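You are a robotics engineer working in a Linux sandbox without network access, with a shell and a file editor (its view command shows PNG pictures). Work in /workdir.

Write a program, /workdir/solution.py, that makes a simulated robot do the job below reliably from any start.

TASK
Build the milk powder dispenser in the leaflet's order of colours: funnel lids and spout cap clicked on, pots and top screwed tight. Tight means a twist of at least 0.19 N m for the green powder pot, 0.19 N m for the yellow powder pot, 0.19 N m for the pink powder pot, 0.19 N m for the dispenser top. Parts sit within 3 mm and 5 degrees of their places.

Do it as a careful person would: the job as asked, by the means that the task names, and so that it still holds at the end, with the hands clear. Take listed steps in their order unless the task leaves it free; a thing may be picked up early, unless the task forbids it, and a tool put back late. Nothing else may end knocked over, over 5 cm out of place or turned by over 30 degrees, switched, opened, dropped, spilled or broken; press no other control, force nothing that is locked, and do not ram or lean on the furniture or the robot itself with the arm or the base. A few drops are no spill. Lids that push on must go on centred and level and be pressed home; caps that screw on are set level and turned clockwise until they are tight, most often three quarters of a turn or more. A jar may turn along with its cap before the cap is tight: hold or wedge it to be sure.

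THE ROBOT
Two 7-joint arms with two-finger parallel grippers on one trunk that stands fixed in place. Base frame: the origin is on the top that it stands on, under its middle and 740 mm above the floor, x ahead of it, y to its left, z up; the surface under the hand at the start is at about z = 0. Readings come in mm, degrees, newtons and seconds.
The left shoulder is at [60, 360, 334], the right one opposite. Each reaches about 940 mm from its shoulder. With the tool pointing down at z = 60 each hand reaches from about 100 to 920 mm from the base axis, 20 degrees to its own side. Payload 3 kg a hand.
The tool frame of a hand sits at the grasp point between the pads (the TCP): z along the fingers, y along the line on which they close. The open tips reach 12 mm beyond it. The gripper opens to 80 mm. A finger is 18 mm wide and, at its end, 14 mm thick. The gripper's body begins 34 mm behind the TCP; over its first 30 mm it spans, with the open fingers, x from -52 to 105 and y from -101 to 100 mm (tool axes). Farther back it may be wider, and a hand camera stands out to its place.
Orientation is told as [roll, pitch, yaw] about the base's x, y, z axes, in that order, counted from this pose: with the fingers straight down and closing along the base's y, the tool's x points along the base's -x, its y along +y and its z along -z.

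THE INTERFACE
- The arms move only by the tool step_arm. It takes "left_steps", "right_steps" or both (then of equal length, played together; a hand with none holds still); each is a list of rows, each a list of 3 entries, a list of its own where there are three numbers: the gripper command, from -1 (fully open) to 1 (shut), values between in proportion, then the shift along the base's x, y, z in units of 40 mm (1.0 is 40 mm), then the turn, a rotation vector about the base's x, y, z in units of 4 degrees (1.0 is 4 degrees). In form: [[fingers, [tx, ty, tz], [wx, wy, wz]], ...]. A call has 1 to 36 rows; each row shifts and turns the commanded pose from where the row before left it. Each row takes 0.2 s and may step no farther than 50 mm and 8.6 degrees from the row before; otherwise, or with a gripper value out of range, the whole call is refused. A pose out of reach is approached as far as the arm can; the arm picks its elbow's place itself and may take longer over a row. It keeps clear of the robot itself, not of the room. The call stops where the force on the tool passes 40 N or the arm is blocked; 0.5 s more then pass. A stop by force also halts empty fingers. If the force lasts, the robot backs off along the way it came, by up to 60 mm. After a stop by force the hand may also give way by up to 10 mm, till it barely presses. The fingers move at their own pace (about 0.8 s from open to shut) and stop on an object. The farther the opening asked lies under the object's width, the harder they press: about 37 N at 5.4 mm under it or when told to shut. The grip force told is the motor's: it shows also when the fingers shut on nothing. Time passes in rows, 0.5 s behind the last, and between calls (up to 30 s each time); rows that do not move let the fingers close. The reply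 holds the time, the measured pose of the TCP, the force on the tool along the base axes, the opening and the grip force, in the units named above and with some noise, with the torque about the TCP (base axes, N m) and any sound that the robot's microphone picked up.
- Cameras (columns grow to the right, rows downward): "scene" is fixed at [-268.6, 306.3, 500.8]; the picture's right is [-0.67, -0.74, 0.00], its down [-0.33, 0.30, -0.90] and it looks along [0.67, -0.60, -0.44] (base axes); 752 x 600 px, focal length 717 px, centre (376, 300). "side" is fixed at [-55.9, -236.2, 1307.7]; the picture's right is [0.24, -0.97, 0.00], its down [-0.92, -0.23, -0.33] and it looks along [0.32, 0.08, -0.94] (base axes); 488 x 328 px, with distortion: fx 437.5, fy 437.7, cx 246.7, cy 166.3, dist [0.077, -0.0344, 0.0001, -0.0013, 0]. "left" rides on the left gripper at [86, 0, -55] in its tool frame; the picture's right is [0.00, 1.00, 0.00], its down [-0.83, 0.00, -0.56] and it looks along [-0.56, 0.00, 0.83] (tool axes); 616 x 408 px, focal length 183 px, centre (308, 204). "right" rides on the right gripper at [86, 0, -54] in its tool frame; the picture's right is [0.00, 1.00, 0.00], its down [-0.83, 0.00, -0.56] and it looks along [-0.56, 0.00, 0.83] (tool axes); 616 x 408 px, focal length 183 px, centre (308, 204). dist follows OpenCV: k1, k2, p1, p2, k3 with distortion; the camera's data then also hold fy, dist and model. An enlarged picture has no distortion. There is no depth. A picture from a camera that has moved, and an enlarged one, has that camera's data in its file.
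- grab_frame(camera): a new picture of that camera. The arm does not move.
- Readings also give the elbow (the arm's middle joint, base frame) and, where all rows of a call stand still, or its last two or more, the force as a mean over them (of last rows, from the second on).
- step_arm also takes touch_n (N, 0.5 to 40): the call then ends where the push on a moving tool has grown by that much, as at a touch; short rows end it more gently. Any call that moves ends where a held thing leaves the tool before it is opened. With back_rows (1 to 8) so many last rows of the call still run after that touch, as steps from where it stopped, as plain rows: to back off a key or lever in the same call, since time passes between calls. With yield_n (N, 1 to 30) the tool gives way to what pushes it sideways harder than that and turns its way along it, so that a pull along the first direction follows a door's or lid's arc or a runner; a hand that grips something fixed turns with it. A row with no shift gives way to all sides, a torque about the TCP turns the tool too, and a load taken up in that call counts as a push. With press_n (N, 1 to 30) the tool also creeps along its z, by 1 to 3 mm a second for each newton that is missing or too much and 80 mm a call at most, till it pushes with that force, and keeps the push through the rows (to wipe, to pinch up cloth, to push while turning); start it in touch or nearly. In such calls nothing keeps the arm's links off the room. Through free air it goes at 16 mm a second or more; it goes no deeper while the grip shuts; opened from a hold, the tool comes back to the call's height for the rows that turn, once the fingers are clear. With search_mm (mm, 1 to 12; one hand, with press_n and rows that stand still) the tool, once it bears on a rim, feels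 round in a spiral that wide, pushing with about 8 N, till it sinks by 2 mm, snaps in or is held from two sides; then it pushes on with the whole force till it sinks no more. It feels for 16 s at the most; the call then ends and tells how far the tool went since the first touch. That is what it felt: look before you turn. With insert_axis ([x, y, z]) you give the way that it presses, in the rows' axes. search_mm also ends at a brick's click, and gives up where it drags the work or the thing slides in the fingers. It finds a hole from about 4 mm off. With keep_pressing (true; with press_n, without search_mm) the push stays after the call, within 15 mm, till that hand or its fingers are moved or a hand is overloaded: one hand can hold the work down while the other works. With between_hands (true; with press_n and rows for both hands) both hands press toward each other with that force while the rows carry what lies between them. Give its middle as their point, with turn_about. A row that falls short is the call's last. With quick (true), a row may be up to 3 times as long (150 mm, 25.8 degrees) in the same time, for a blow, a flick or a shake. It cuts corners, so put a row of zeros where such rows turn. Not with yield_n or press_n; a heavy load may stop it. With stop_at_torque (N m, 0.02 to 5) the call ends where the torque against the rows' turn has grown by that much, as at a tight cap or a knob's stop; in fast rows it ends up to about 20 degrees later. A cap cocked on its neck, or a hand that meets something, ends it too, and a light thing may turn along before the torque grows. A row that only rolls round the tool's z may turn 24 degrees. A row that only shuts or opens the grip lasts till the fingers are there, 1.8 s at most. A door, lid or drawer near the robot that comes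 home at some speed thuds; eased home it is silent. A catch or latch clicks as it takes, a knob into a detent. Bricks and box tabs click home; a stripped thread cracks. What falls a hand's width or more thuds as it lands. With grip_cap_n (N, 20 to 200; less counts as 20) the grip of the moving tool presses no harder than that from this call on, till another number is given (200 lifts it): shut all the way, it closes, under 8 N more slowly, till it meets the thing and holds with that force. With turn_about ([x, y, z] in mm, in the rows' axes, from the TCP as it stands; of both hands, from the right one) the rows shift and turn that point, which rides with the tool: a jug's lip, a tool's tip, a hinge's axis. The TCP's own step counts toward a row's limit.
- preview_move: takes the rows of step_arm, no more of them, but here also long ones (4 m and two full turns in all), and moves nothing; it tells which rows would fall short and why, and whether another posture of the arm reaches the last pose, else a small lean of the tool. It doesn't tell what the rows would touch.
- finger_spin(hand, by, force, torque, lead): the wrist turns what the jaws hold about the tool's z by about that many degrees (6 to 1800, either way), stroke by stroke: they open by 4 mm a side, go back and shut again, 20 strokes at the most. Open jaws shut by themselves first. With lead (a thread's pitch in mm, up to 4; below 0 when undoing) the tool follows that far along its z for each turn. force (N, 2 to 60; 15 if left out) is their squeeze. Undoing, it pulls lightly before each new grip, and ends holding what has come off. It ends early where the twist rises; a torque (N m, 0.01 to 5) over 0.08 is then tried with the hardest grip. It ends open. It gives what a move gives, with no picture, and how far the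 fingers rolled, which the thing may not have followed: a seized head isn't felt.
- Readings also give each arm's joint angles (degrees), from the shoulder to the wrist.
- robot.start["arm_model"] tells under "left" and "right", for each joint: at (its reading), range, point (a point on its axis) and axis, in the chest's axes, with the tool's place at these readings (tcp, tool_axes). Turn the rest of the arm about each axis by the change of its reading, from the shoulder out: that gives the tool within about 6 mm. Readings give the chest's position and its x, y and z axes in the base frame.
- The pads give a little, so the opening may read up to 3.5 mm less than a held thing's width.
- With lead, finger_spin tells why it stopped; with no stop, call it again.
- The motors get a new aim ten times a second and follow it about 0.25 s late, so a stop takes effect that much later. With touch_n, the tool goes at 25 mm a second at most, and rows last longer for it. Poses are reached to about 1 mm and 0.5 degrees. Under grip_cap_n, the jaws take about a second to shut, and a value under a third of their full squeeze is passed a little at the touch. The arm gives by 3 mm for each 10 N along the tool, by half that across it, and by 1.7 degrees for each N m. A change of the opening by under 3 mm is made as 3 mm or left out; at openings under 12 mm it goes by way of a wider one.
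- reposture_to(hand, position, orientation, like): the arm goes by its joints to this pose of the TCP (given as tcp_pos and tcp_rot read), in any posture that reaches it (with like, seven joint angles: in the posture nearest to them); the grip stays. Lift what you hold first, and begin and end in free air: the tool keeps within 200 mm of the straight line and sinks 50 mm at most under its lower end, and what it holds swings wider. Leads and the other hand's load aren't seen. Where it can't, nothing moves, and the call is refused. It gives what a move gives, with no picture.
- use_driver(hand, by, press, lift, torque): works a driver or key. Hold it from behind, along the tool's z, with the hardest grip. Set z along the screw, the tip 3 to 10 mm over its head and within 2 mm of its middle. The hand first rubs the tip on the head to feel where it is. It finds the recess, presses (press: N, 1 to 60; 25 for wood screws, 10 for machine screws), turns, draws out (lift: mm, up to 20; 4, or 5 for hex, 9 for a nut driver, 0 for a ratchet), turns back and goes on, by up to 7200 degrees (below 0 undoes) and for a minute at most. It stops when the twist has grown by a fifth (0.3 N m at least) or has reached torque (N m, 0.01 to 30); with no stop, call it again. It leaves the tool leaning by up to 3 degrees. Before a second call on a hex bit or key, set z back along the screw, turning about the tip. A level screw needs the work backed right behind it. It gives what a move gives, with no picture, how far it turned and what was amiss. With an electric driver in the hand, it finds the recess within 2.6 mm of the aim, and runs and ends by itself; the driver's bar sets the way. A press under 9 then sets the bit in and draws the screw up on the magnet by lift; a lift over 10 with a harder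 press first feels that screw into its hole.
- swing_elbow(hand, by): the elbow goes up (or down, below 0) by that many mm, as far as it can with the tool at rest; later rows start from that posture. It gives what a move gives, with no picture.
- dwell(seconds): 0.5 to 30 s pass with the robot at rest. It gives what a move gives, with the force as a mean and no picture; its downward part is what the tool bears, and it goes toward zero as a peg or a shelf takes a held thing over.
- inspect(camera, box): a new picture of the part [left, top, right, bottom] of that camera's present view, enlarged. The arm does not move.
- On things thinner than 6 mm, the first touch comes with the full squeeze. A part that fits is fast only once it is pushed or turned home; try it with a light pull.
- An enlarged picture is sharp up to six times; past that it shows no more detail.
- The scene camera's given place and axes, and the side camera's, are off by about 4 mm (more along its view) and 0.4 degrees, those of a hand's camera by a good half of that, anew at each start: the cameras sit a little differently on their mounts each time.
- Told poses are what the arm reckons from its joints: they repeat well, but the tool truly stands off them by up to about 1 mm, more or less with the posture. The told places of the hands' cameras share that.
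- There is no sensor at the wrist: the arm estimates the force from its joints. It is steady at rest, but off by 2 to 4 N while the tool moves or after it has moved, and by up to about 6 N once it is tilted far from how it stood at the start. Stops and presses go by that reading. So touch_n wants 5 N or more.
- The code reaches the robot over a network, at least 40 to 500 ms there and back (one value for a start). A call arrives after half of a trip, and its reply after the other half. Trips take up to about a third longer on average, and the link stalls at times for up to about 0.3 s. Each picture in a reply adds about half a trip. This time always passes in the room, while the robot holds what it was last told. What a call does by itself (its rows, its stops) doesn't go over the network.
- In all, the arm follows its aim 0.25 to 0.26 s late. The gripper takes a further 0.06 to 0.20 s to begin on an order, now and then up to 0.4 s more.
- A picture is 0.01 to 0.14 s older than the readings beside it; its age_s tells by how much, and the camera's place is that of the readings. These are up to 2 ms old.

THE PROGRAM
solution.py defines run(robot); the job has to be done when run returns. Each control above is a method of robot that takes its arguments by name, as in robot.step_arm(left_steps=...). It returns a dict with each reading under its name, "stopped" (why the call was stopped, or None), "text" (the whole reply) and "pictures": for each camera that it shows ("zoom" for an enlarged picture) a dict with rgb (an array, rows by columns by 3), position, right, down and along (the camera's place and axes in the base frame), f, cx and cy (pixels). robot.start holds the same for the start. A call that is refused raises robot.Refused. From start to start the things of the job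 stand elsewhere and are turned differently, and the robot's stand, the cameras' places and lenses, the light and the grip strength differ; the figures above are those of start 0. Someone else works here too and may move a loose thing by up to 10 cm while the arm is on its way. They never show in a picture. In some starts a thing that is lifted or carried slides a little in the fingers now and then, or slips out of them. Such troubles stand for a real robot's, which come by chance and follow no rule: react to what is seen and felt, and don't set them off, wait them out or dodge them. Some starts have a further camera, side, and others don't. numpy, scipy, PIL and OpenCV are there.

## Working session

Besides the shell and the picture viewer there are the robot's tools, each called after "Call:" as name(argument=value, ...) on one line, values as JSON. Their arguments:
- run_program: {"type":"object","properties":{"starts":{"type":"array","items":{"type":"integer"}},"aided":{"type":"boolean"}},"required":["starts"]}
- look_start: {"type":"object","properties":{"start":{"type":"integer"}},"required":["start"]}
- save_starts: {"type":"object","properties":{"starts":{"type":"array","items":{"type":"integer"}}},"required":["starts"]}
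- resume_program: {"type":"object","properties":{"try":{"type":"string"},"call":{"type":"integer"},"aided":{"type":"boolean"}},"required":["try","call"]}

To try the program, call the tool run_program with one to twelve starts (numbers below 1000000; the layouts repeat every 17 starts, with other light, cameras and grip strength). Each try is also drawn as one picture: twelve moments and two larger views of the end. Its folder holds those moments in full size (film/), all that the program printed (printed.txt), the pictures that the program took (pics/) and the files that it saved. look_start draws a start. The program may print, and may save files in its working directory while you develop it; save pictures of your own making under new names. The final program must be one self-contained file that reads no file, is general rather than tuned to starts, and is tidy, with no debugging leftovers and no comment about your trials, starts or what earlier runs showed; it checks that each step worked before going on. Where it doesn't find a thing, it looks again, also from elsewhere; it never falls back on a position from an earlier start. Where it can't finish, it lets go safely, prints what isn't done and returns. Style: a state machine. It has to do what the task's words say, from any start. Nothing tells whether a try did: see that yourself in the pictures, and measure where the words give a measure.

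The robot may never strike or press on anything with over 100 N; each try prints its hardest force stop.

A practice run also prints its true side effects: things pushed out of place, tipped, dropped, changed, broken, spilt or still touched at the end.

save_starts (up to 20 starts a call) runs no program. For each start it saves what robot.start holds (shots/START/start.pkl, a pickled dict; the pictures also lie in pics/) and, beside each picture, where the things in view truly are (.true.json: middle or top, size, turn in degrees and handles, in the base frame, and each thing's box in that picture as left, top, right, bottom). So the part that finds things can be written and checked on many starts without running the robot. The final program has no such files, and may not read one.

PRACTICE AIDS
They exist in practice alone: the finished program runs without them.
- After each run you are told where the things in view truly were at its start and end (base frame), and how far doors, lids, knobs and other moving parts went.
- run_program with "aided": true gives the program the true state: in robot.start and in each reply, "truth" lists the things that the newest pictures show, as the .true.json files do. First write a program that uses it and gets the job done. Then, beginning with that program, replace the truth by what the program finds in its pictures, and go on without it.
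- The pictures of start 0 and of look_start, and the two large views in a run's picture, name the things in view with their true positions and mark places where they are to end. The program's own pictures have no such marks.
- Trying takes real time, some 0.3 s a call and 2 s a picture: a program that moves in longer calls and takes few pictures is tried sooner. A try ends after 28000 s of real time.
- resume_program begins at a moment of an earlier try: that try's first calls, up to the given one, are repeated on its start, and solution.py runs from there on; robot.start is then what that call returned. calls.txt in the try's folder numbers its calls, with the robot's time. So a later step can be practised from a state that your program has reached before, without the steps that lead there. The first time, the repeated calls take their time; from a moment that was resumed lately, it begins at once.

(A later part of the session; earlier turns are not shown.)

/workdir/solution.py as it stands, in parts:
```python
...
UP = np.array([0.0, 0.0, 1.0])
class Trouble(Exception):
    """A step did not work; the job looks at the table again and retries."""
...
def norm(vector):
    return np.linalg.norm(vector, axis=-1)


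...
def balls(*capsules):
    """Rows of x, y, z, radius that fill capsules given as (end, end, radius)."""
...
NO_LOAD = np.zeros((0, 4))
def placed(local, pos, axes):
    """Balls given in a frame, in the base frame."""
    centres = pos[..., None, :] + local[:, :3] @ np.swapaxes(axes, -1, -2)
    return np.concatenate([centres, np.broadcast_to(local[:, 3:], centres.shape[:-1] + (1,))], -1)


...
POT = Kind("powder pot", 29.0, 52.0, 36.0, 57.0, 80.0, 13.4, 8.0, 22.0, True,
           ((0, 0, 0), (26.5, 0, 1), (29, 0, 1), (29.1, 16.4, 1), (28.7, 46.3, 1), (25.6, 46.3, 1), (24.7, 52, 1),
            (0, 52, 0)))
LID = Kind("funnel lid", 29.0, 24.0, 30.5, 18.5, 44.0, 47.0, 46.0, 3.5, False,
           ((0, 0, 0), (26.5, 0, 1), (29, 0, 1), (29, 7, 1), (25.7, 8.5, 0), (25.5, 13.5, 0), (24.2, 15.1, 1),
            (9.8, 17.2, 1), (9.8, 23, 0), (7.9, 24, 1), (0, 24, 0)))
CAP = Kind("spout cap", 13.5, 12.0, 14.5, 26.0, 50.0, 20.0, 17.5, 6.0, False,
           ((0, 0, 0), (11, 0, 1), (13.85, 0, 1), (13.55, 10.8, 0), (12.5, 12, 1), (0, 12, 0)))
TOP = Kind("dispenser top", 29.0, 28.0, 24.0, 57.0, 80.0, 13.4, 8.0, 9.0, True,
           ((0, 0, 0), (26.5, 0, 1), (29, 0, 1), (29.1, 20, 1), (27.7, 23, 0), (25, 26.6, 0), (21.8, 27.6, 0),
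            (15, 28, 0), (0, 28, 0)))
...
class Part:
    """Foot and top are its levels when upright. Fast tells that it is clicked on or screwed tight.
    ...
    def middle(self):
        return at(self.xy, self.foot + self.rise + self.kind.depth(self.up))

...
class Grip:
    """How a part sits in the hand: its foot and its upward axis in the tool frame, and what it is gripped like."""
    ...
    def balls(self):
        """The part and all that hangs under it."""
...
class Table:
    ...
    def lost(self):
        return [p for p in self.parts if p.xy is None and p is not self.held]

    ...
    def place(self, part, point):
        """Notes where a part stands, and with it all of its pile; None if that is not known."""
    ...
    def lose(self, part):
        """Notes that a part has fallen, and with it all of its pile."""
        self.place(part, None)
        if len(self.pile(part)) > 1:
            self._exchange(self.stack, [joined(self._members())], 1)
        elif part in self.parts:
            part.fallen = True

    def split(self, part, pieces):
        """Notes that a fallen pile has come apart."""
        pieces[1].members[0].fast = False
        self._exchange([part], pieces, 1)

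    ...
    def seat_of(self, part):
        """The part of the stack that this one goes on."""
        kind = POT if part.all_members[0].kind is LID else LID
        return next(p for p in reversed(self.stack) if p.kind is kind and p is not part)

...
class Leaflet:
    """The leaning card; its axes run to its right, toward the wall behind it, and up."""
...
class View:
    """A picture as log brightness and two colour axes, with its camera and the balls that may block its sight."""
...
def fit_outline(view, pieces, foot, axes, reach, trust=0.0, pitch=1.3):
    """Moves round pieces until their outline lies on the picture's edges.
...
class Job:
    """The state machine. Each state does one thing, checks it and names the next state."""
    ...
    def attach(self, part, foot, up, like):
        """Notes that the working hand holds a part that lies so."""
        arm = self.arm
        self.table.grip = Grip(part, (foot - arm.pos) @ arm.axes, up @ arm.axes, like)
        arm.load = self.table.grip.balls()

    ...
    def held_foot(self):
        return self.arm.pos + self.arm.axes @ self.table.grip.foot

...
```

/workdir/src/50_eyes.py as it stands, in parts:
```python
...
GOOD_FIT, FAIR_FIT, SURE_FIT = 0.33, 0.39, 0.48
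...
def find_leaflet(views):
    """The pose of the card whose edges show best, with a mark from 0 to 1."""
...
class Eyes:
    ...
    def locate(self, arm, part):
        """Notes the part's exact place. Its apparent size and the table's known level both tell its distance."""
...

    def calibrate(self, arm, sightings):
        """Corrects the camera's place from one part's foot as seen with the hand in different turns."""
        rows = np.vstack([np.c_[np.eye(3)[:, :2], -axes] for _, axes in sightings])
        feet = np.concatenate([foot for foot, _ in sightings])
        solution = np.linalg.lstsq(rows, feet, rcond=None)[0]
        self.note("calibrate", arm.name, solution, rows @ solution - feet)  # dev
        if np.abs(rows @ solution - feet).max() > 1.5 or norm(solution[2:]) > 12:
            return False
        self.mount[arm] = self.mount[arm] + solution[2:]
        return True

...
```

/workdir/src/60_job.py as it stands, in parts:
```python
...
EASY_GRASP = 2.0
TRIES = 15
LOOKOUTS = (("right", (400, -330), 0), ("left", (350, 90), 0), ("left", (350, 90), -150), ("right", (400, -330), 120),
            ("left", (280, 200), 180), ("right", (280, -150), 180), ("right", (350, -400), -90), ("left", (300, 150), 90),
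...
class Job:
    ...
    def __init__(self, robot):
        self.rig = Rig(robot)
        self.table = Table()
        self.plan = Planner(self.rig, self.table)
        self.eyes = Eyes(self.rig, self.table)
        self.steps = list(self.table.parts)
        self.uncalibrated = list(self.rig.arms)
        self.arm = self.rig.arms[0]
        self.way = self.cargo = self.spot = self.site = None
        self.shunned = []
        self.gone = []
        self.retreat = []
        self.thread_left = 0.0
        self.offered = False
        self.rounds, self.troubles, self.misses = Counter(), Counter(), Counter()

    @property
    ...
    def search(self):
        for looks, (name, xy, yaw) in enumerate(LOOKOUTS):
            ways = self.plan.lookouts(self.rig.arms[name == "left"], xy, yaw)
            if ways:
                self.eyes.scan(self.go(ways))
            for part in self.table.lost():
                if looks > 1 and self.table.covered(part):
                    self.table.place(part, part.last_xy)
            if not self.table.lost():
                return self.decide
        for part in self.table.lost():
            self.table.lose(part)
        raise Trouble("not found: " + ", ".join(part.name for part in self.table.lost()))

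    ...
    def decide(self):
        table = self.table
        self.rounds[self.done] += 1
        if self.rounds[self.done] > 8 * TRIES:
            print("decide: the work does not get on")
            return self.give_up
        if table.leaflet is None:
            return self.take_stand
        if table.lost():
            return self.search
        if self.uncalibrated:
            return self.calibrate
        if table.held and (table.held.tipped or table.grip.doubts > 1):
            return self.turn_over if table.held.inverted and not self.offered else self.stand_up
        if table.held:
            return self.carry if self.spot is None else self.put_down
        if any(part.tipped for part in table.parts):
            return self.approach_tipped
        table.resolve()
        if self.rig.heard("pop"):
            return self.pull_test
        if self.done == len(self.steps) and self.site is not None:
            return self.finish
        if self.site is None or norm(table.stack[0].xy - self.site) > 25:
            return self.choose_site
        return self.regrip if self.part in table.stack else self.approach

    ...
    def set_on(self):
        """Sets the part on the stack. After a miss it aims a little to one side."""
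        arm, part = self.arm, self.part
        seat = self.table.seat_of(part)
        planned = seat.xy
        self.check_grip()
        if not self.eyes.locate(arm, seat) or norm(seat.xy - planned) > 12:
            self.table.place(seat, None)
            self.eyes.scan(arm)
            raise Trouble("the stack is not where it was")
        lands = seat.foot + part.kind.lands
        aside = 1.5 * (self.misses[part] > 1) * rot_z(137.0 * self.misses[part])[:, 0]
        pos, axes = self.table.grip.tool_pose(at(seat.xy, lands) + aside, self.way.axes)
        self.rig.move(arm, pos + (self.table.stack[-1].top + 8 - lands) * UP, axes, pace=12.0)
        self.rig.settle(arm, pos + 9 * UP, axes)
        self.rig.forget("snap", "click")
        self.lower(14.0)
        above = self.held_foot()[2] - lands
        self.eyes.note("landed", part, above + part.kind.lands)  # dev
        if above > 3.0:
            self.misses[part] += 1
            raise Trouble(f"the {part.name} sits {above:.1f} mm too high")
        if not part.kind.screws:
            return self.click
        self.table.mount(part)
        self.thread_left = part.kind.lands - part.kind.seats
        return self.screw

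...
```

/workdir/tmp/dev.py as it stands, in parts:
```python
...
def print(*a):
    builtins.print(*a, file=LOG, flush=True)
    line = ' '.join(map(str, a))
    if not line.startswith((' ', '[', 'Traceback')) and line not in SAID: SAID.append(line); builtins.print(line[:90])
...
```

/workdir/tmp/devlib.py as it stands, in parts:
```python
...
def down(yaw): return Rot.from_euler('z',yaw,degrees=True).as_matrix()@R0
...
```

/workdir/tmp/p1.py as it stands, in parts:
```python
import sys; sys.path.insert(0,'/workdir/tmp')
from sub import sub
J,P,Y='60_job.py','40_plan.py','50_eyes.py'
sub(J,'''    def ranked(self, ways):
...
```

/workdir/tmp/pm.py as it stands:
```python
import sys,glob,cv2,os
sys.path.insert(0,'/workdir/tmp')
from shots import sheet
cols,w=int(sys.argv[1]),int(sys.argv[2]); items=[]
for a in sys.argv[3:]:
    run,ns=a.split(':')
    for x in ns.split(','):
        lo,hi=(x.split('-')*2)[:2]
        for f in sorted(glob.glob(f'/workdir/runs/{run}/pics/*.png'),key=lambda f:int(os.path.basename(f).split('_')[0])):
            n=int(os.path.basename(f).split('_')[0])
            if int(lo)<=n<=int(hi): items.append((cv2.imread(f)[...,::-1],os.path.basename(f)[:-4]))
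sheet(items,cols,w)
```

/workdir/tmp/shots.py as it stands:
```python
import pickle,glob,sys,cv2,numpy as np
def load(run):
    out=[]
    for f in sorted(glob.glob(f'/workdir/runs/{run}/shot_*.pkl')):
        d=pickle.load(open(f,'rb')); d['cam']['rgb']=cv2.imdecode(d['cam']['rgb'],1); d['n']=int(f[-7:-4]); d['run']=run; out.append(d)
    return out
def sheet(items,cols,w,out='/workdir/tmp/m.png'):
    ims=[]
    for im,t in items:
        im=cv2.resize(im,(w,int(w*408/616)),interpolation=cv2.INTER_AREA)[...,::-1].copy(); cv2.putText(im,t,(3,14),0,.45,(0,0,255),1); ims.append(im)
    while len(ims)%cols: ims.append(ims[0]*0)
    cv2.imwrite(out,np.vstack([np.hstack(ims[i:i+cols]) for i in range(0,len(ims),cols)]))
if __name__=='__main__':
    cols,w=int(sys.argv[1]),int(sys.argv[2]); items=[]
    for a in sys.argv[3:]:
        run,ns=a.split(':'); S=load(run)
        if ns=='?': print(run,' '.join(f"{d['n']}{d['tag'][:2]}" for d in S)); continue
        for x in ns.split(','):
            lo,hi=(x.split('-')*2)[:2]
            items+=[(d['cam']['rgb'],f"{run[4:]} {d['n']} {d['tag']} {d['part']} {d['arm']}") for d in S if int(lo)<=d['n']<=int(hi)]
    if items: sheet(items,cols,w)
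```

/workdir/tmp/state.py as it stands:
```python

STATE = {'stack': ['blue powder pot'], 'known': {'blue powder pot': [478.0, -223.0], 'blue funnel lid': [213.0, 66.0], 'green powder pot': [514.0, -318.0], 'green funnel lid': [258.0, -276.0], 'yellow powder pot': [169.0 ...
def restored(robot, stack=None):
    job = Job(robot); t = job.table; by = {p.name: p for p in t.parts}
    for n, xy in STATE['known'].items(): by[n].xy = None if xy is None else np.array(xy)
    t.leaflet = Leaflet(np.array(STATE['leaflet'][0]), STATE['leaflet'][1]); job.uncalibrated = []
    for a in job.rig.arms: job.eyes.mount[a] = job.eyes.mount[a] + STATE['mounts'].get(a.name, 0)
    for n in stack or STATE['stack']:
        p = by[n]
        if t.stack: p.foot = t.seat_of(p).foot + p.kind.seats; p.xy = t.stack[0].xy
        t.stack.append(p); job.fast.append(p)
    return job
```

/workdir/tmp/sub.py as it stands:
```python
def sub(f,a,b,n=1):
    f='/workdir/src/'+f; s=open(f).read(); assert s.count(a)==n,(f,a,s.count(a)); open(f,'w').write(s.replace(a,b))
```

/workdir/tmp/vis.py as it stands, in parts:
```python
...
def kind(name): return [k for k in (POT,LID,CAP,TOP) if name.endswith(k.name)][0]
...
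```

```bash
cd /workdir && cat > tmp/ed13.py <<'EOF'
import sys; sys.path.insert(0, '/workdir/tmp')
from sub import sub
sub('50_eyes.py', '''    def calibrate(self, arm, sightings):''', '''    def sees_hanging(self, arm, seat):
        """Whether the stack is seen to hang from the part in the hand."""
        grip = self.table.grip
        foot = arm.pos + arm.axes @ grip.foot - (seat.foot + grip.part.kind.lands) * UP
        pieces = [(part.kind.profile, part.foot) for part in self.table.stack]
        view = self.view(arm, foot + (seat.foot - POT.height / 2) * UP, 70.0)
        return fit_outline(view, pieces, foot, np.eye(3), (4, 4, 6, 0)).quality > GOOD_FIT

    def calibrate(self, arm, sightings):''')
sub('60_job.py', '''        """Sets the part on the stack. After a miss it aims a little to one side."""
''', '''        """Sets the part on the stack. After a miss it aims a little to one side.

        A part that seemed to miss may have caught its thread and lifted the stack; then both go back down."""
''')
sub('60_job.py', '''        if not self.eyes.locate(arm, seat) or norm(seat.xy - planned) > 12:
            self.table.place(seat, None)
''', '''        stands = self.eyes.locate(arm, seat) and norm(seat.xy - planned) <= 12
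        if not stands and not (part.kind.screws and self.misses[part] and self.eyes.sees_hanging(arm, seat)):
            self.table.place(seat, None)
''')
sub('60_job.py', '''        if above > 3.0:
''', '''        if stands and above > 3.0:
''')
sub('60_job.py', '''        for part in self.table.lost():
            self.table.lose(part)
        raise Trouble("not found: " + ", ".join(part.name for part in self.table.lost()))
''', '''        self.vain_searches += all(part.fallen for part in self.table.lost())
        for part in self.table.lost():
            self.table.lose(part)
        raise Trouble("not found: " + ", ".join(part.name for part in self.table.lost()))
''')
sub('60_job.py', '''        if self.rounds[self.done] > 8 * TRIES:
''', '''        if self.rounds[self.done] > 8 * TRIES or self.vain_searches >= SEARCHES:
''')
sub('60_job.py', '''        self.offered = False
        self.rounds,''', '''        self.offered = False
        self.vain_searches = 0
        self.rounds,''')
sub('60_job.py', '''TRIES = 15
''', '''TRIES, SEARCHES = 15, 2
''')
EOF
python3 tmp/ed13.py && sh tmp/build.sh && diff tmp/sol_053.py solution.py
cat > tmp/t_hang.py <<'EOF'
import json, sys, time, cv2, numpy as np
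sys.path.insert(0, '/workdir')
import importlib.util
spec = importlib.util.spec_from_file_location('S', '/workdir/solution.py'); S = importlib.util.module_from_spec(spec); sys.modules['S'] = S; spec.loader.exec_module(S)
from S import *
stack = []; foot = 0.0
for i, c in enumerate(('blue', 'green', 'yellow', 'pink')):
    stack += [Part(POT, c, foot=54.0 * i), Part(LID, c, foot=54.0 * i + 46)]
stack.append(Part(CAP, 'white', foot=208 + 17.5))
for name in ('538_zoom', '539_zoom', '547_zoom', '548_zoom', '549_left', '556_left', '563_left', '564_zoom'):
    c = json.load(open(f'/workdir/runs/053_start134/pics/{name}.json')); c['rgb'] = cv2.imread(f'/workdir/runs/053_start134/pics/{name}.png')[..., ::-1]
    cam = np.array([c[k] for k in ('right', 'down', 'along')]).T
    axes = cam @ np.linalg.inv(np.array([[0, 1, 0], [-.829, 0, -.559], [-.559, 0, .829]]).T)
    pos = np.array(c['position']) - axes @ [86, 0, -55]
    grip = Grip(Part(TOP, 'white'), np.array([0, 0, 24.0]), np.array([0, 0, -1.0]))
    block = np.vstack([placed(grip.balls(), pos, axes), [[*(pos + axes @ [0, s * 38, 0]), 14] for s in (-1, 1)]])
    view = View(c, np.array(c['position']), block)
    f = pos - 24 * UP - (208 + 13.4) * UP
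    t = time.time()
    for n in (9, 5, 4):
        fit = fit_outline(view, [(p.kind.profile, p.foot) for p in stack][-n:], f, np.eye(3), (4, 4, 6, 0))
        print(name, n, pos.round(), (fit.foot - f).round(1), round(fit.quality, 2), round(time.time() - t, 1))
EOF
python3 tmp/t_hang.py
```

```text
1675a1676,1683
>     def sees_hanging(self, arm, seat):
>         """Whether the stack is seen to hang from the part in the hand."""
>         grip = self.table.grip
>         foot = arm.pos + arm.axes @ grip.foot - (seat.foot + grip.part.kind.lands) * UP
>         pieces = [(part.kind.profile, part.foot) for part in self.table.stack]
>         view = self.view(arm, foot + (seat.foot - POT.height / 2) * UP, 70.0)
>         return fit_outline(view, pieces, foot, np.eye(3), (4, 4, 6, 0)).quality > GOOD_FIT
> 
1713c1721
< TRIES = 15
---
> TRIES, SEARCHES = 15, 2
1735a1744
>         self.vain_searches = 0
1926a1936
>         self.vain_searches += all(part.fallen for part in self.table.lost())
1959c1969
<         if self.rounds[self.done] > 8 * TRIES:
---
>         if self.rounds[self.done] > 8 * TRIES or self.vain_searches >= SEARCHES:
2133c2143,2145
<         """Sets the part on the stack. After a miss it aims a little to one side."""
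---
>         """Sets the part on the stack. After a miss it aims a little to one side.
> 
>         A part that seemed to miss may have caught its thread and lifted the stack; then both go back down."""
2138c2150,2151
<         if not self.eyes.locate(arm, seat) or norm(seat.xy - planned) > 12:
---
>         stands = self.eyes.locate(arm, seat) and norm(seat.xy - planned) <= 12
>         if not stands and not (part.kind.screws and self.misses[part] and self.eyes.sees_hanging(arm, seat)):
2150c2163
<         if above > 3.0:
---
>         if stands and above > 3.0:
538_zoom 9 [488. 174. 283.] [3.4 3.1 5.8] 0.17 0.4
538_zoom 5 [488. 174. 283.] [3.4 3.1 5.8] 0.17 0.5
538_zoom 4 [488. 174. 283.] [3.5 3.1 5.7] 0.19 0.6
539_zoom 9 [488. 174. 283.] [-5.   4.5 10.7] 0.11 0.4
539_zoom 5 [488. 174. 283.] [7.2 1.9 0.2] 0.14 0.6
539_zoom 4 [488. 174. 283.] [-3.2  4.2 14.9] 0.22 0.7
547_zoom 9 [488. 175. 283.] [ 7.7 -0.5 -4.4] 0.54 0.4
547_zoom 5 [488. 175. 283.] [ 7.7 -0.5 -4.4] 0.54 0.5
547_zoom 4 [488. 175. 283.] [ 6.7 -0.  -1.6] 0.55 0.6
548_zoom 9 [488. 175. 283.] [ 16.4  -4.9 -20.9] 0.44 0.4
548_zoom 5 [488. 175. 283.] [ 7.2 -0.3 -2.7] 0.54 0.6
548_zoom 4 [488. 175. 283.] [ 6.6  0.1 -1.3] 0.6 0.7
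549_left 9 [488. 175. 283.] [ 15.5  -4.4 -20. ] 0.5 0.4
549_left 5 [488. 175. 283.] [ 6.3  0.6 -0.5] 0.53 0.6
549_left 4 [488. 175. 283.] [5.5 0.8 1. ] 0.58 0.7
556_left 9 [350.  90. 480.] [ 15.5   4.  -19.8] 0.47 0.4
556_left 5 [350.  90. 480.] [ 5.9  3.1 -1.9] 0.55 0.6
556_left 4 [350.  90. 480.] [3.5 3.2 2.3] 0.57 0.7
563_left 9 [349.  91. 480.] [-11.2 -11.6 -21.6] 0.52 0.4
563_left 5 [349.  91. 480.] [ -5.6  -8.1 -11.4] 0.6 0.6
563_left 4 [349.  91. 480.] [-4.5 -7.3 -9.1] 0.61 0.7
564_zoom 9 [349.  90. 480.] [-5.  -6.8 -7.4] 0.54 0.4
564_zoom 5 [349.  90. 480.] [-3.1 -5.6 -1.2] 0.54 0.6
564_zoom 4 [349.  90. 480.] [-2.5 -5.4 -0.1] 0.6 0.7
```

```bash
cd /workdir && cat tmp/mk_resume.py | cut -c1-240; ls -t tmp/*.py | head -20; cat $(grep -l "mk_resume\|RESUME" tmp/t_*.py | head -1) | cut -c1-240 | head -60; sed -n '1458,1489p' solution.py; ls runs/053_start134/pics | grep png | sort -n | head -12 | tr '\n' ' '
```

```text
"""python3 tmp/mk_resume.py RUN SHOT : writes tmp/state.py that restores the job's knowledge from a logged shot."""
import sys,pickle,numpy as np
run,shot=sys.argv[1],int(sys.argv[2])
d=pickle.load(open(f'/workdir/runs/{run}/shot_{shot:03d}.pkl','rb'))
print('call',d['call'],d['stack'],d['held'])
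s=dict(stack=d['stack'],known={k:None if v is None else v.tolist() for k,v in d['known'].items()},leaflet=[d['leaflet'][0].tolist(),float(d['leaflet'][1])])
import re
s['mounts']={}
for l in open(f'/workdir/runs/{run}/log.txt'):
    m=re.match(r'\s+calibrate (\w+) \[(.*?)\]',l)
    if m: s['mounts'][m[1]]=[float(x) for x in m[2].split()[2:]]
open('/workdir/tmp/state.py','w').write('\nSTATE = '+repr(s)+'''
def restored(robot, stack=None):
    job = Job(robot); t = job.table; by = {p.name: p for p in t.parts}
    for n, xy in STATE['known'].items(): by[n].xy = None if xy is None else np.array(xy)
    t.leaflet = Leaflet(np.array(STATE['leaflet'][0]), STATE['leaflet'][1]); job.uncalibrated = []
    for a in job.rig.arms: job.eyes.mount[a] = job.eyes.mount[a] + STATE['mounts'].get(a.name, 0)
    for n in stack or STATE['stack']:
        p = by[n]
        if t.stack: p.foot = t.seat_of(p).foot + p.kind.seats; p.xy = t.stack[0].xy
        t.stack.append(p); p.fast = True
    return job
''')
tmp/t_hang.py
tmp/ed13.py
tmp/sol_053.py
tmp/e24.py
tmp/e21.py
tmp/dev.py
tmp/e23.py
tmp/p1.py
tmp/t_fit.py
tmp/mock.py
tmp/eyes_truth.py
tmp/e22.py
tmp/sol_041_check.py
tmp/pm.py
tmp/sol_041.py
tmp/e20.py
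tmp/few.py
tmp/t_fall.py
tmp/ed12.py
tmp/t_any.py
def find_leaflet(views):
    """The pose of the card whose edges show best, with a mark from 0 to 1."""
    def border(margin):
        along, down = np.linspace(0.04, 0.96, 8), np.linspace(0.1, 0.95, 5)
        across = np.r_[along, along[::2], 0 * down + margin / 420, 0 * down + 1 - margin / 420]
        down = np.r_[0 * along + 1 - margin / 300, 0 * along[::2] + margin / 300, down, down]
        return Leaflet(np.zeros(2), 0.0).face(across, down)

    def marks(poses, margin):
        turns = np.swapaxes(rot_z(poses[:, 2]), 1, 2)
        inner, outer = (border(m) @ turns + poses[:, None] * [1, 1, 0] for m in (margin, -margin))
        total, count = 0.0, 0.0
        for view, (light, clear) in zip(views, images):
            shown = view.sample(clear, inner) * view.sample(clear, outer)
            step = np.tanh((view.sample(light, inner) - view.sample(light, outer)) / 0.2)
            total, count = total + (shown * step).sum(-1), count + shown.sum(-1)
        return total / (0.5 * count + 8 * len(views))

    images = [(cv2.GaussianBlur(view.image[..., 0], (0, 0), 0.8), view.open_pixels()) for view in views]
    poses = grid_of(np.arange(150.0, REACH, 16), np.arange(-600.0, 600, 16), np.arange(-170.0, -9, 4))
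    behind = (unit(poses[:, :2]) * rot_z(poses[:, 2])[:, :2, 1]).sum(-1)
    poses = poses[(behind > 0.3) & (norm(poses[:, :2]) > 300) & (norm(poses[:, :2]) < REACH)]
    coarse = np.concatenate([marks(poses[i:i + 5000], 14.0) for i in range(0, len(poses), 5000)])
    nudges = grid_of(*[np.linspace(-1, 1, 7)] * 3) * [12, 12, 3]
    poses = poses[np.argsort(-coarse)[:30]]
    for size, margin in ((1.0, 6.0), (0.35, 4.0)):
        poses = (poses[:, None] + size * nudges).reshape(-1, 3)
        fine = marks(poses, margin)
        poses = poses[np.argsort(-fine)[:10]]
    return Leaflet(poses[0, :2], poses[0, 2]), fine.max()


000_left.png 000_right.png 000_scene.png 000_side.png 006_right.png 007_left.png 008_zoom.png 010_right.png 011_zoom.png 012_zoom.png 013_zoom.png 014_zoom.png 
```

```bash
cd /workdir && python3 - <<'EOF'
import sys; sys.path.insert(0, '/workdir/tmp')
from sub import sub
sub('50_eyes.py', "        pieces = [(part.kind.profile, part.foot) for part in self.table.stack]\n        view = self.view(arm, foot + (seat", "        pieces = [(part.kind.profile, part.foot) for part in self.table.stack[-4:]]\n        view = self.view(arm, foot + (seat")
EOF
sh tmp/build.sh && cp solution.py tmp/sol_fix.py && python3 - <<'EOF'
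import json, sys, cv2, numpy as np, importlib.util
spec = importlib.util.spec_from_file_location('S', '/workdir/solution.py'); S = importlib.util.module_from_spec(spec); sys.modules['S'] = S; spec.loader.exec_module(S)
from S import *
vs = []
for name in ('006_right', '007_left'):
    c = json.load(open(f'/workdir/runs/053_start134/pics/{name}.json')); c['rgb'] = cv2.imread(f'/workdir/runs/053_start134/pics/{name}.png')[..., ::-1]
    vs.append(View(c, np.array(c['position']), NO_LOAD))
l, m = find_leaflet(vs); print(l, m)
open('/workdir/tmp/e25.py', 'w').write(f'''
def run(robot):
    job = Job(robot); t = job.table; arm = job.arm = job.rig.arms[1]
    t.leaflet = Leaflet(np.array({l.middle.tolist()}), {float(l.yaw)}); job.uncalibrated = []
    job.steps[:8] = [t.part(k, c) for c in ("blue", "green", "yellow", "pink") for k in (POT, LID)]
    for p in job.steps[:9]:
        if t.stack: p.foot = t.seat_of(p).foot + p.kind.seats
        t.stack.append(p); p.fast = True
    t.place(t.stack[0], arm.pos); job.site = arm.pos[:2].copy()
    top = job.steps[9]; top.xy = top.last_xy = np.array([250.0, 0.0]); arm.opening = 0.0
    job.attach(top, arm.pos - 24 * UP, UP, TOP); job.misses[top] = 1
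    print("start", arm.pos, arm.width, job.held_foot()[2] - 208 - 13.4)
    call = job.rig.call; log = open("log.txt", "w"); T = {{}}
    def spy(control, **k):
        r = call(control, **k)
        for x in r.get("truth", []): T[x["name"]] = x
        s = [(n[:6], T[n]["centre"], T[n]["tilt"], T[n]["yaw"]) for n in ("blue powder pot", "pink funnel lid", "dispenser top") if n in T] if r.get("truth") else ""
        print(sys._getframe(2).f_code.co_name, sys._getframe(3).f_code.co_name, control, arm.pos, arm.force, arm.width, r["stopped"], [x for x in r["text"].split("\\n") if x.startswith("heard")], s, file=log, flush=True)
        return r
    job.rig.call = spy
    job.take_stand = job.recover
    job.run()
    print("fast", top.fast)
import sys
TRIES = 4
''')
EOF
cat solution.py tmp/e25.py > tmp/x.py && cp tmp/x.py solution.py && python3 -m py_compile solution.py && rm -rf __pycache__
```

```text
Leaflet(middle=array([ 590. , -101.4]), yaw=np.float64(-96.0)) 0.7412489
```

Call:
resume_program(try="053_start134", call=485, aided=true)

```text
start 134: the program crashed; ended at 792 s after 0 calls; force stops 0; side effects: pd stopper is still touched; picture: runs/054_start134/film.png
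truly, at the start (base frame, mm): blue powder pot middle [217.0, -60.0, 26.0], turned -115.0 degrees; blue funnel lid middle [510.0, 345.0, 12.0], turned -80.0 degrees; green powder pot middle [257.0, -317.0, 26.0], turned -165.0 degrees; green funnel lid middle [350.0, -178.0, 12.0], turned -73.0 degrees; yellow powder pot middle [295.0, 340.0, 26.0], turned 45.0 degrees; yellow funnel lid middle [405.0, -87.0, 12.0], turned 120.0 degrees; pink powder pot middle [382.0, -330.0, 26.0], turned 97.0 degrees; pink funnel lid middle [144.0, -178.0, 12.0], turned 45.0 degrees; spout cap middle [346.0, 99.0, 6.0], turned -85.0 degrees; dispenser top middle [184.0, 83.0, 14.0], turned 5.0 degrees; dispenser leaflet middle [601.0, -105.0, 133.0], turned -96.0 degrees
truly, at the end (base frame, mm): blue powder pot middle [442.0, 200.0, 26.0], turned -93.0 degrees; blue funnel lid middle [442.0, 200.0, 58.0], turned -162.0 degrees; green powder pot middle [442.0, 200.0, 80.0], turned 171.0 degrees; green funnel lid middle [442.0, 200.0, 112.0], turned 0.0 degrees; yellow powder pot middle [442.0, 200.0, 134.0], turned -63.0 degrees; yellow funnel lid middle [442.0, 200.0, 166.0], turned 47.0 degrees; pink powder pot middle [442.0, 200.0, 188.0], turned -19.0 degrees; pink funnel lid middle [442.0, 200.0, 220.0], turned 100.0 degrees; spout cap middle [442.0, 200.0, 232.0], turned -73.0 degrees; dispenser top middle [186.0, 99.0, 14.0], turned 130.0 degrees; dispenser leaflet middle [601.0, -105.0, 133.0], turned -96.0 degrees
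Traceback (most recent call last):
  File "solution.py", line 2333, in run
    job = Job(robot); t = job.table; arm = job.arm = job.rig.arms[1]
  File "solution.py", line 1734, in __init__
    self.eyes = Eyes(self.rig, self.table)
                ~~~~^^^^^^^^^^^^^^^^^^^^^^
  File "solution.py", line 1514, in __init__
    picture = rig.robot.start["pictures"][arm.name]
              ~~~~~~~~~~~~~~~~~~~~~~~~~~~^^^^^^^^^^
KeyError: 'right'
```

```bash
cd /workdir && sed -i 's|^    job = Job(robot); t = job.table; arm = job.arm = job.rig.arms\[1\]|    robot.start["pictures"] = {n: robot.grab_frame(camera=n)["pictures"][n] for n in ("left", "right")}\n&|' tmp/e25.py && cat tmp/sol_fix.py tmp/e25.py > solution.py && python3 -m py_compile solution.py && rm -rf __pycache__ && head -5 tmp/e25.py
```

```text
def run(robot):
    robot.start["pictures"] = {n: robot.grab_frame(camera=n)["pictures"][n] for n in ("left", "right")}
    job = Job(robot); t = job.table; arm = job.arm = job.rig.arms[1]
    t.leaflet = Leaflet(np.array([590.0, -101.4]), -96.0); job.uncalibrated = []
```

Call:
resume_program(try="053_start134", call=485, aided=true)

```text
start 134: the program ran to its end; ended at 1044 s after 106 calls; force stops 0; side effects: none; picture: runs/055_start134/film.png
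truly, at the start (base frame, mm): blue powder pot middle [217.0, -60.0, 26.0], turned -115.0 degrees; blue funnel lid middle [510.0, 345.0, 12.0], turned -80.0 degrees; green powder pot middle [257.0, -317.0, 26.0], turned -165.0 degrees; green funnel lid middle [350.0, -178.0, 12.0], turned -73.0 degrees; yellow powder pot middle [295.0, 340.0, 26.0], turned 45.0 degrees; yellow funnel lid middle [405.0, -87.0, 12.0], turned 120.0 degrees; pink powder pot middle [382.0, -330.0, 26.0], turned 97.0 degrees; pink funnel lid middle [144.0, -178.0, 12.0], turned 45.0 degrees; spout cap middle [346.0, 99.0, 6.0], turned -85.0 degrees; dispenser top middle [184.0, 83.0, 14.0], turned 5.0 degrees; dispenser leaflet middle [601.0, -105.0, 133.0], turned -96.0 degrees
truly, at the end (base frame, mm): blue powder pot middle [441.0, 200.0, 26.0], turned -93.0 degrees; blue funnel lid middle [441.0, 200.0, 58.0], turned -161.0 degrees; green powder pot middle [441.0, 200.0, 80.0], turned 171.0 degrees; green funnel lid middle [441.0, 200.0, 112.0], turned 0.0 degrees; yellow powder pot middle [441.0, 200.0, 134.0], turned -63.0 degrees; yellow funnel lid middle [441.0, 200.0, 166.0], turned 47.0 degrees; pink powder pot middle [441.0, 200.0, 188.0], turned -19.0 degrees; pink funnel lid middle [441.0, 200.0, 220.0], turned 100.0 degrees; spout cap middle [441.0, 200.0, 232.0], turned -73.0 degrees; dispenser top middle [186.0, 99.0, 14.0], turned 130.0 degrees
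start [443.7 200.5 252.1] 0.0 6.699999999999994
search: not found: dispenser top
search: not found: dispenser top
decide: the work does not get on
Not done: dispenser top
fast False
```

```bash
cd /workdir && cp tmp/sol_053.py solution.py && ls runs/055_start134/pics | grep png | sort -n | tr '\n' ' '; python3 tmp/pm.py 7 215 055_start134:0-2000; sed -n '1549,1650p' solution.py; sed -n '1713,1717p' solution.py
```

```text
534_left.png 535_right.png 538_right.png 539_zoom.png 540_zoom.png 541_zoom.png 542_zoom.png 544_left.png 545_zoom.png 546_zoom.png 547_zoom.png 549_left.png 550_zoom.png 551_zoom.png 552_zoom.png 555_right.png 556_zoom.png 557_zoom.png 558_zoom.png 560_left.png 561_zoom.png 562_zoom.png 563_zoom.png 565_right.png 566_zoom.png 567_zoom.png 568_zoom.png 570_right.png 571_zoom.png 572_zoom.png 573_zoom.png 576_left.png 577_zoom.png 578_zoom.png 579_zoom.png 581_left.png 582_zoom.png 583_zoom.png 584_zoom.png 588_right.png 589_zoom.png 591_right.png 592_zoom.png 593_zoom.png 594_zoom.png 595_zoom.png 598_left.png 599_zoom.png 600_zoom.png 601_zoom.png 603_left.png 604_zoom.png 605_zoom.png 606_zoom.png 608_right.png 609_zoom.png 610_zoom.png 611_zoom.png 614_left.png 615_zoom.png 616_zoom.png 617_zoom.png 620_right.png 621_zoom.png 622_zoom.png 623_zoom.png 625_right.png 626_zoom.png 627_zoom.png 628_zoom.png 630_left.png 631_zoom.png 632_zoom.png 633_zoom.png 635_left.png 636_zoom.png 637_zoom.png 638_zoom.png 643_right.png 644_zoom.png     def _readings(self, view, point, rival):
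        """Fits of a part near a point, and of the pieces that it may have come apart in."""
        for pieces in [[rival], *rival.breaks()]:
            for part in (piece for piece in pieces if piece.colour == rival.colour):
                fit = fit_fallen(view, part, point) if part.fallen else self._fit(view, part, point, 22.0)
                if fit.quality > SURE_FIT and self._standing(view, part, fit) and (part is rival or not fit.foot[2]):
                    yield fit, part, rival, pieces

    def _identify(self, arm, point, rivals):
        """Tells which of the rivals is near a point, if any, and notes its place.

        That it is tipped or in pieces is only believed once two looks agree."""
        view = self.view(arm, point, max(70.0, rivals[0].kind.height + 10))
        found = [reading for rival in rivals for reading in self._readings(view, point, rival)]
        if not found:
            return None
        most = max(1.0, *(fit.cover for fit, *_ in found))
        marks = [fit.quality + 0.3 * (fit.cover / most if part.fallen else 1) + 0.05 * (part is rival)
                 for fit, part, rival, _ in found]
        fit, part, rival, pieces = found[np.argmax(marks)]
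        seen = replace(part, xy=fit.foot[:2], up=fit.up, rise=fit.foot[2])
        if (seen.tipped or part is not rival) and not any(map(seen.agrees, rival.glimpses)):
            rival.glimpses += (seen,)
            return rival
        if part is not rival:
            self.table.split(rival, pieces)
        self.table.place(part, seen.xy)
        part.up, part.rise = seen.up, seen.rise
        return rival

    def _in_sight(self, view, part, spots, others):
        """Whether the part would show at these spots, in line with none of the others."""
        middles = np.c_[spots, np.full(len(spots), part.foot + part.kind.height / 2)]
        sight = middles[:, None] + np.linspace(0, 0.9, 30)[:, None] * (view.eye - middles)[:, None]
        shown = view.sees(middles[:, None] + part.kind.radius * RING[::9]).all(-1)
        shown &= (self.table.leaflet.distance(sight).min(-1) > 12) & (unit(view.eye - middles)[:, 2] > 0.3)
        for other in others:
            half = min(other.kind.height, POT.height) / 2
            for point in other.middle + np.outer([-1, 0, 1], (other.kind.height / 2 - half) * other.up):
                shown &= norm(np.cross(unit(middles - view.eye), point - view.eye)) > np.hypot(other.kind.radius, half) + 6
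        return shown

    def _others(self, part):
        """What else is known to be on the table."""
        return [p for p in self.table.parts if p.xy is not None and p not in [self.table.held, *self.table.pile(part)]]

    def _candidates(self, view, part):
        """Points that show the part's colour and that no known part accounts for, best first.

        A fallen part may lie against things of other colours; a fallen pile is looked for by one pot."""
        others = self._others(part)
        if part.fallen:
            others = [p for p in others if part.colour in [member.colour for member in p.all_members]]
        if len(part.members) > 1:
            part = Part(POT, part.colour, fallen=True)
        spots = grid_of(np.arange(-300.0, REACH, 6), np.arange(-REACH, REACH, 6))
        spots = spots[(norm(spots) < REACH) & view.frames(np.c_[spots, np.full(len(spots), part.foot)])]
        if part.xy is not None:
            spots = spots[(norm(spots - part.xy) < 130) & (norm(spots - part.xy) > 30)]
        marks = likeness(view, part, spots) if len(spots) else np.zeros(0)
        spots = spots[np.argsort(-marks)[:min((marks > (0.35 if part.fallen else 0.6)).sum(), 1500)]]
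        while len(spots := spots[self._in_sight(view, part, spots, others)]):
            near = norm(spots - spots[0]) < 1.6 * part.kind.radius
            yield at(spots[near][:12].mean(0), part.foot + part.kind.height / 2)
            spots = spots[~near]

    def read_leaflet(self):
        """Finds the leaflet and gives its order of colours, or None."""
        views = [self.view(arm) for arm in self.rig.arms]
        leaflet, mark = find_leaflet(views)
        if mark < 0.45:
            return None
        middle = leaflet.face(0.5, 0.45)
        for arm in sorted(self.rig.arms, key=lambda arm: norm(arm.pos - middle)):
            order = read_order(self.view(arm, middle, 220.0), leaflet)
            if order:
                self.table.leaflet = leaflet
                return order
        return None

    def scan(self, arm):
        """Checks the known places in one wide picture, and takes a close look at colours that show elsewhere."""
        table, view = self.table, self.view(arm)
        parts = [p for p in table.stack if p.kind is not CAP][-1:] + table.loose()
        parts, unsure = [p for p in parts if p.xy is None or not p.fallen], []
        for part in parts:
            if part.xy is None or not self._in_sight(view, part, part.xy[None], self._others(part))[0]:
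                unsure.append(part)
            elif likeness(view, part, part.xy + 5 * RING[::18, :2]).max() < 0.35:
                table.place(part, None)
                unsure.append(part)
            elif norm(part.middle - view.eye) < 280 and part.foot == 0:
                fit = self._fit(view, part, part.xy, 12.0)
                if fit.quality > SURE_FIT:
                    table.place(part, fit.foot)
        for part in unsure:
            for point in islice(self._candidates(view, part), 3 * (part in table.parts)):
                rivals = [p for p in table.parts if p.colour == part.colour and p is not part
                          and (p in unsure or (part.fallen and p in table.loose() and not p.fallen))]
                if self._identify(arm, point, [part, *rivals]) is part:
                    break

TRIES = 15
LOOKOUTS = (("right", (400, -330), 0), ("left", (350, 90), 0), ("left", (350, 90), -150), ("right", (400, -330), 120),
            ("left", (280, 200), 180), ("right", (280, -150), 180), ("right", (350, -400), -90), ("left", (300, 150), 90),
            ("left", (400, -100), -60), ("right", (300, -50), 45))
```

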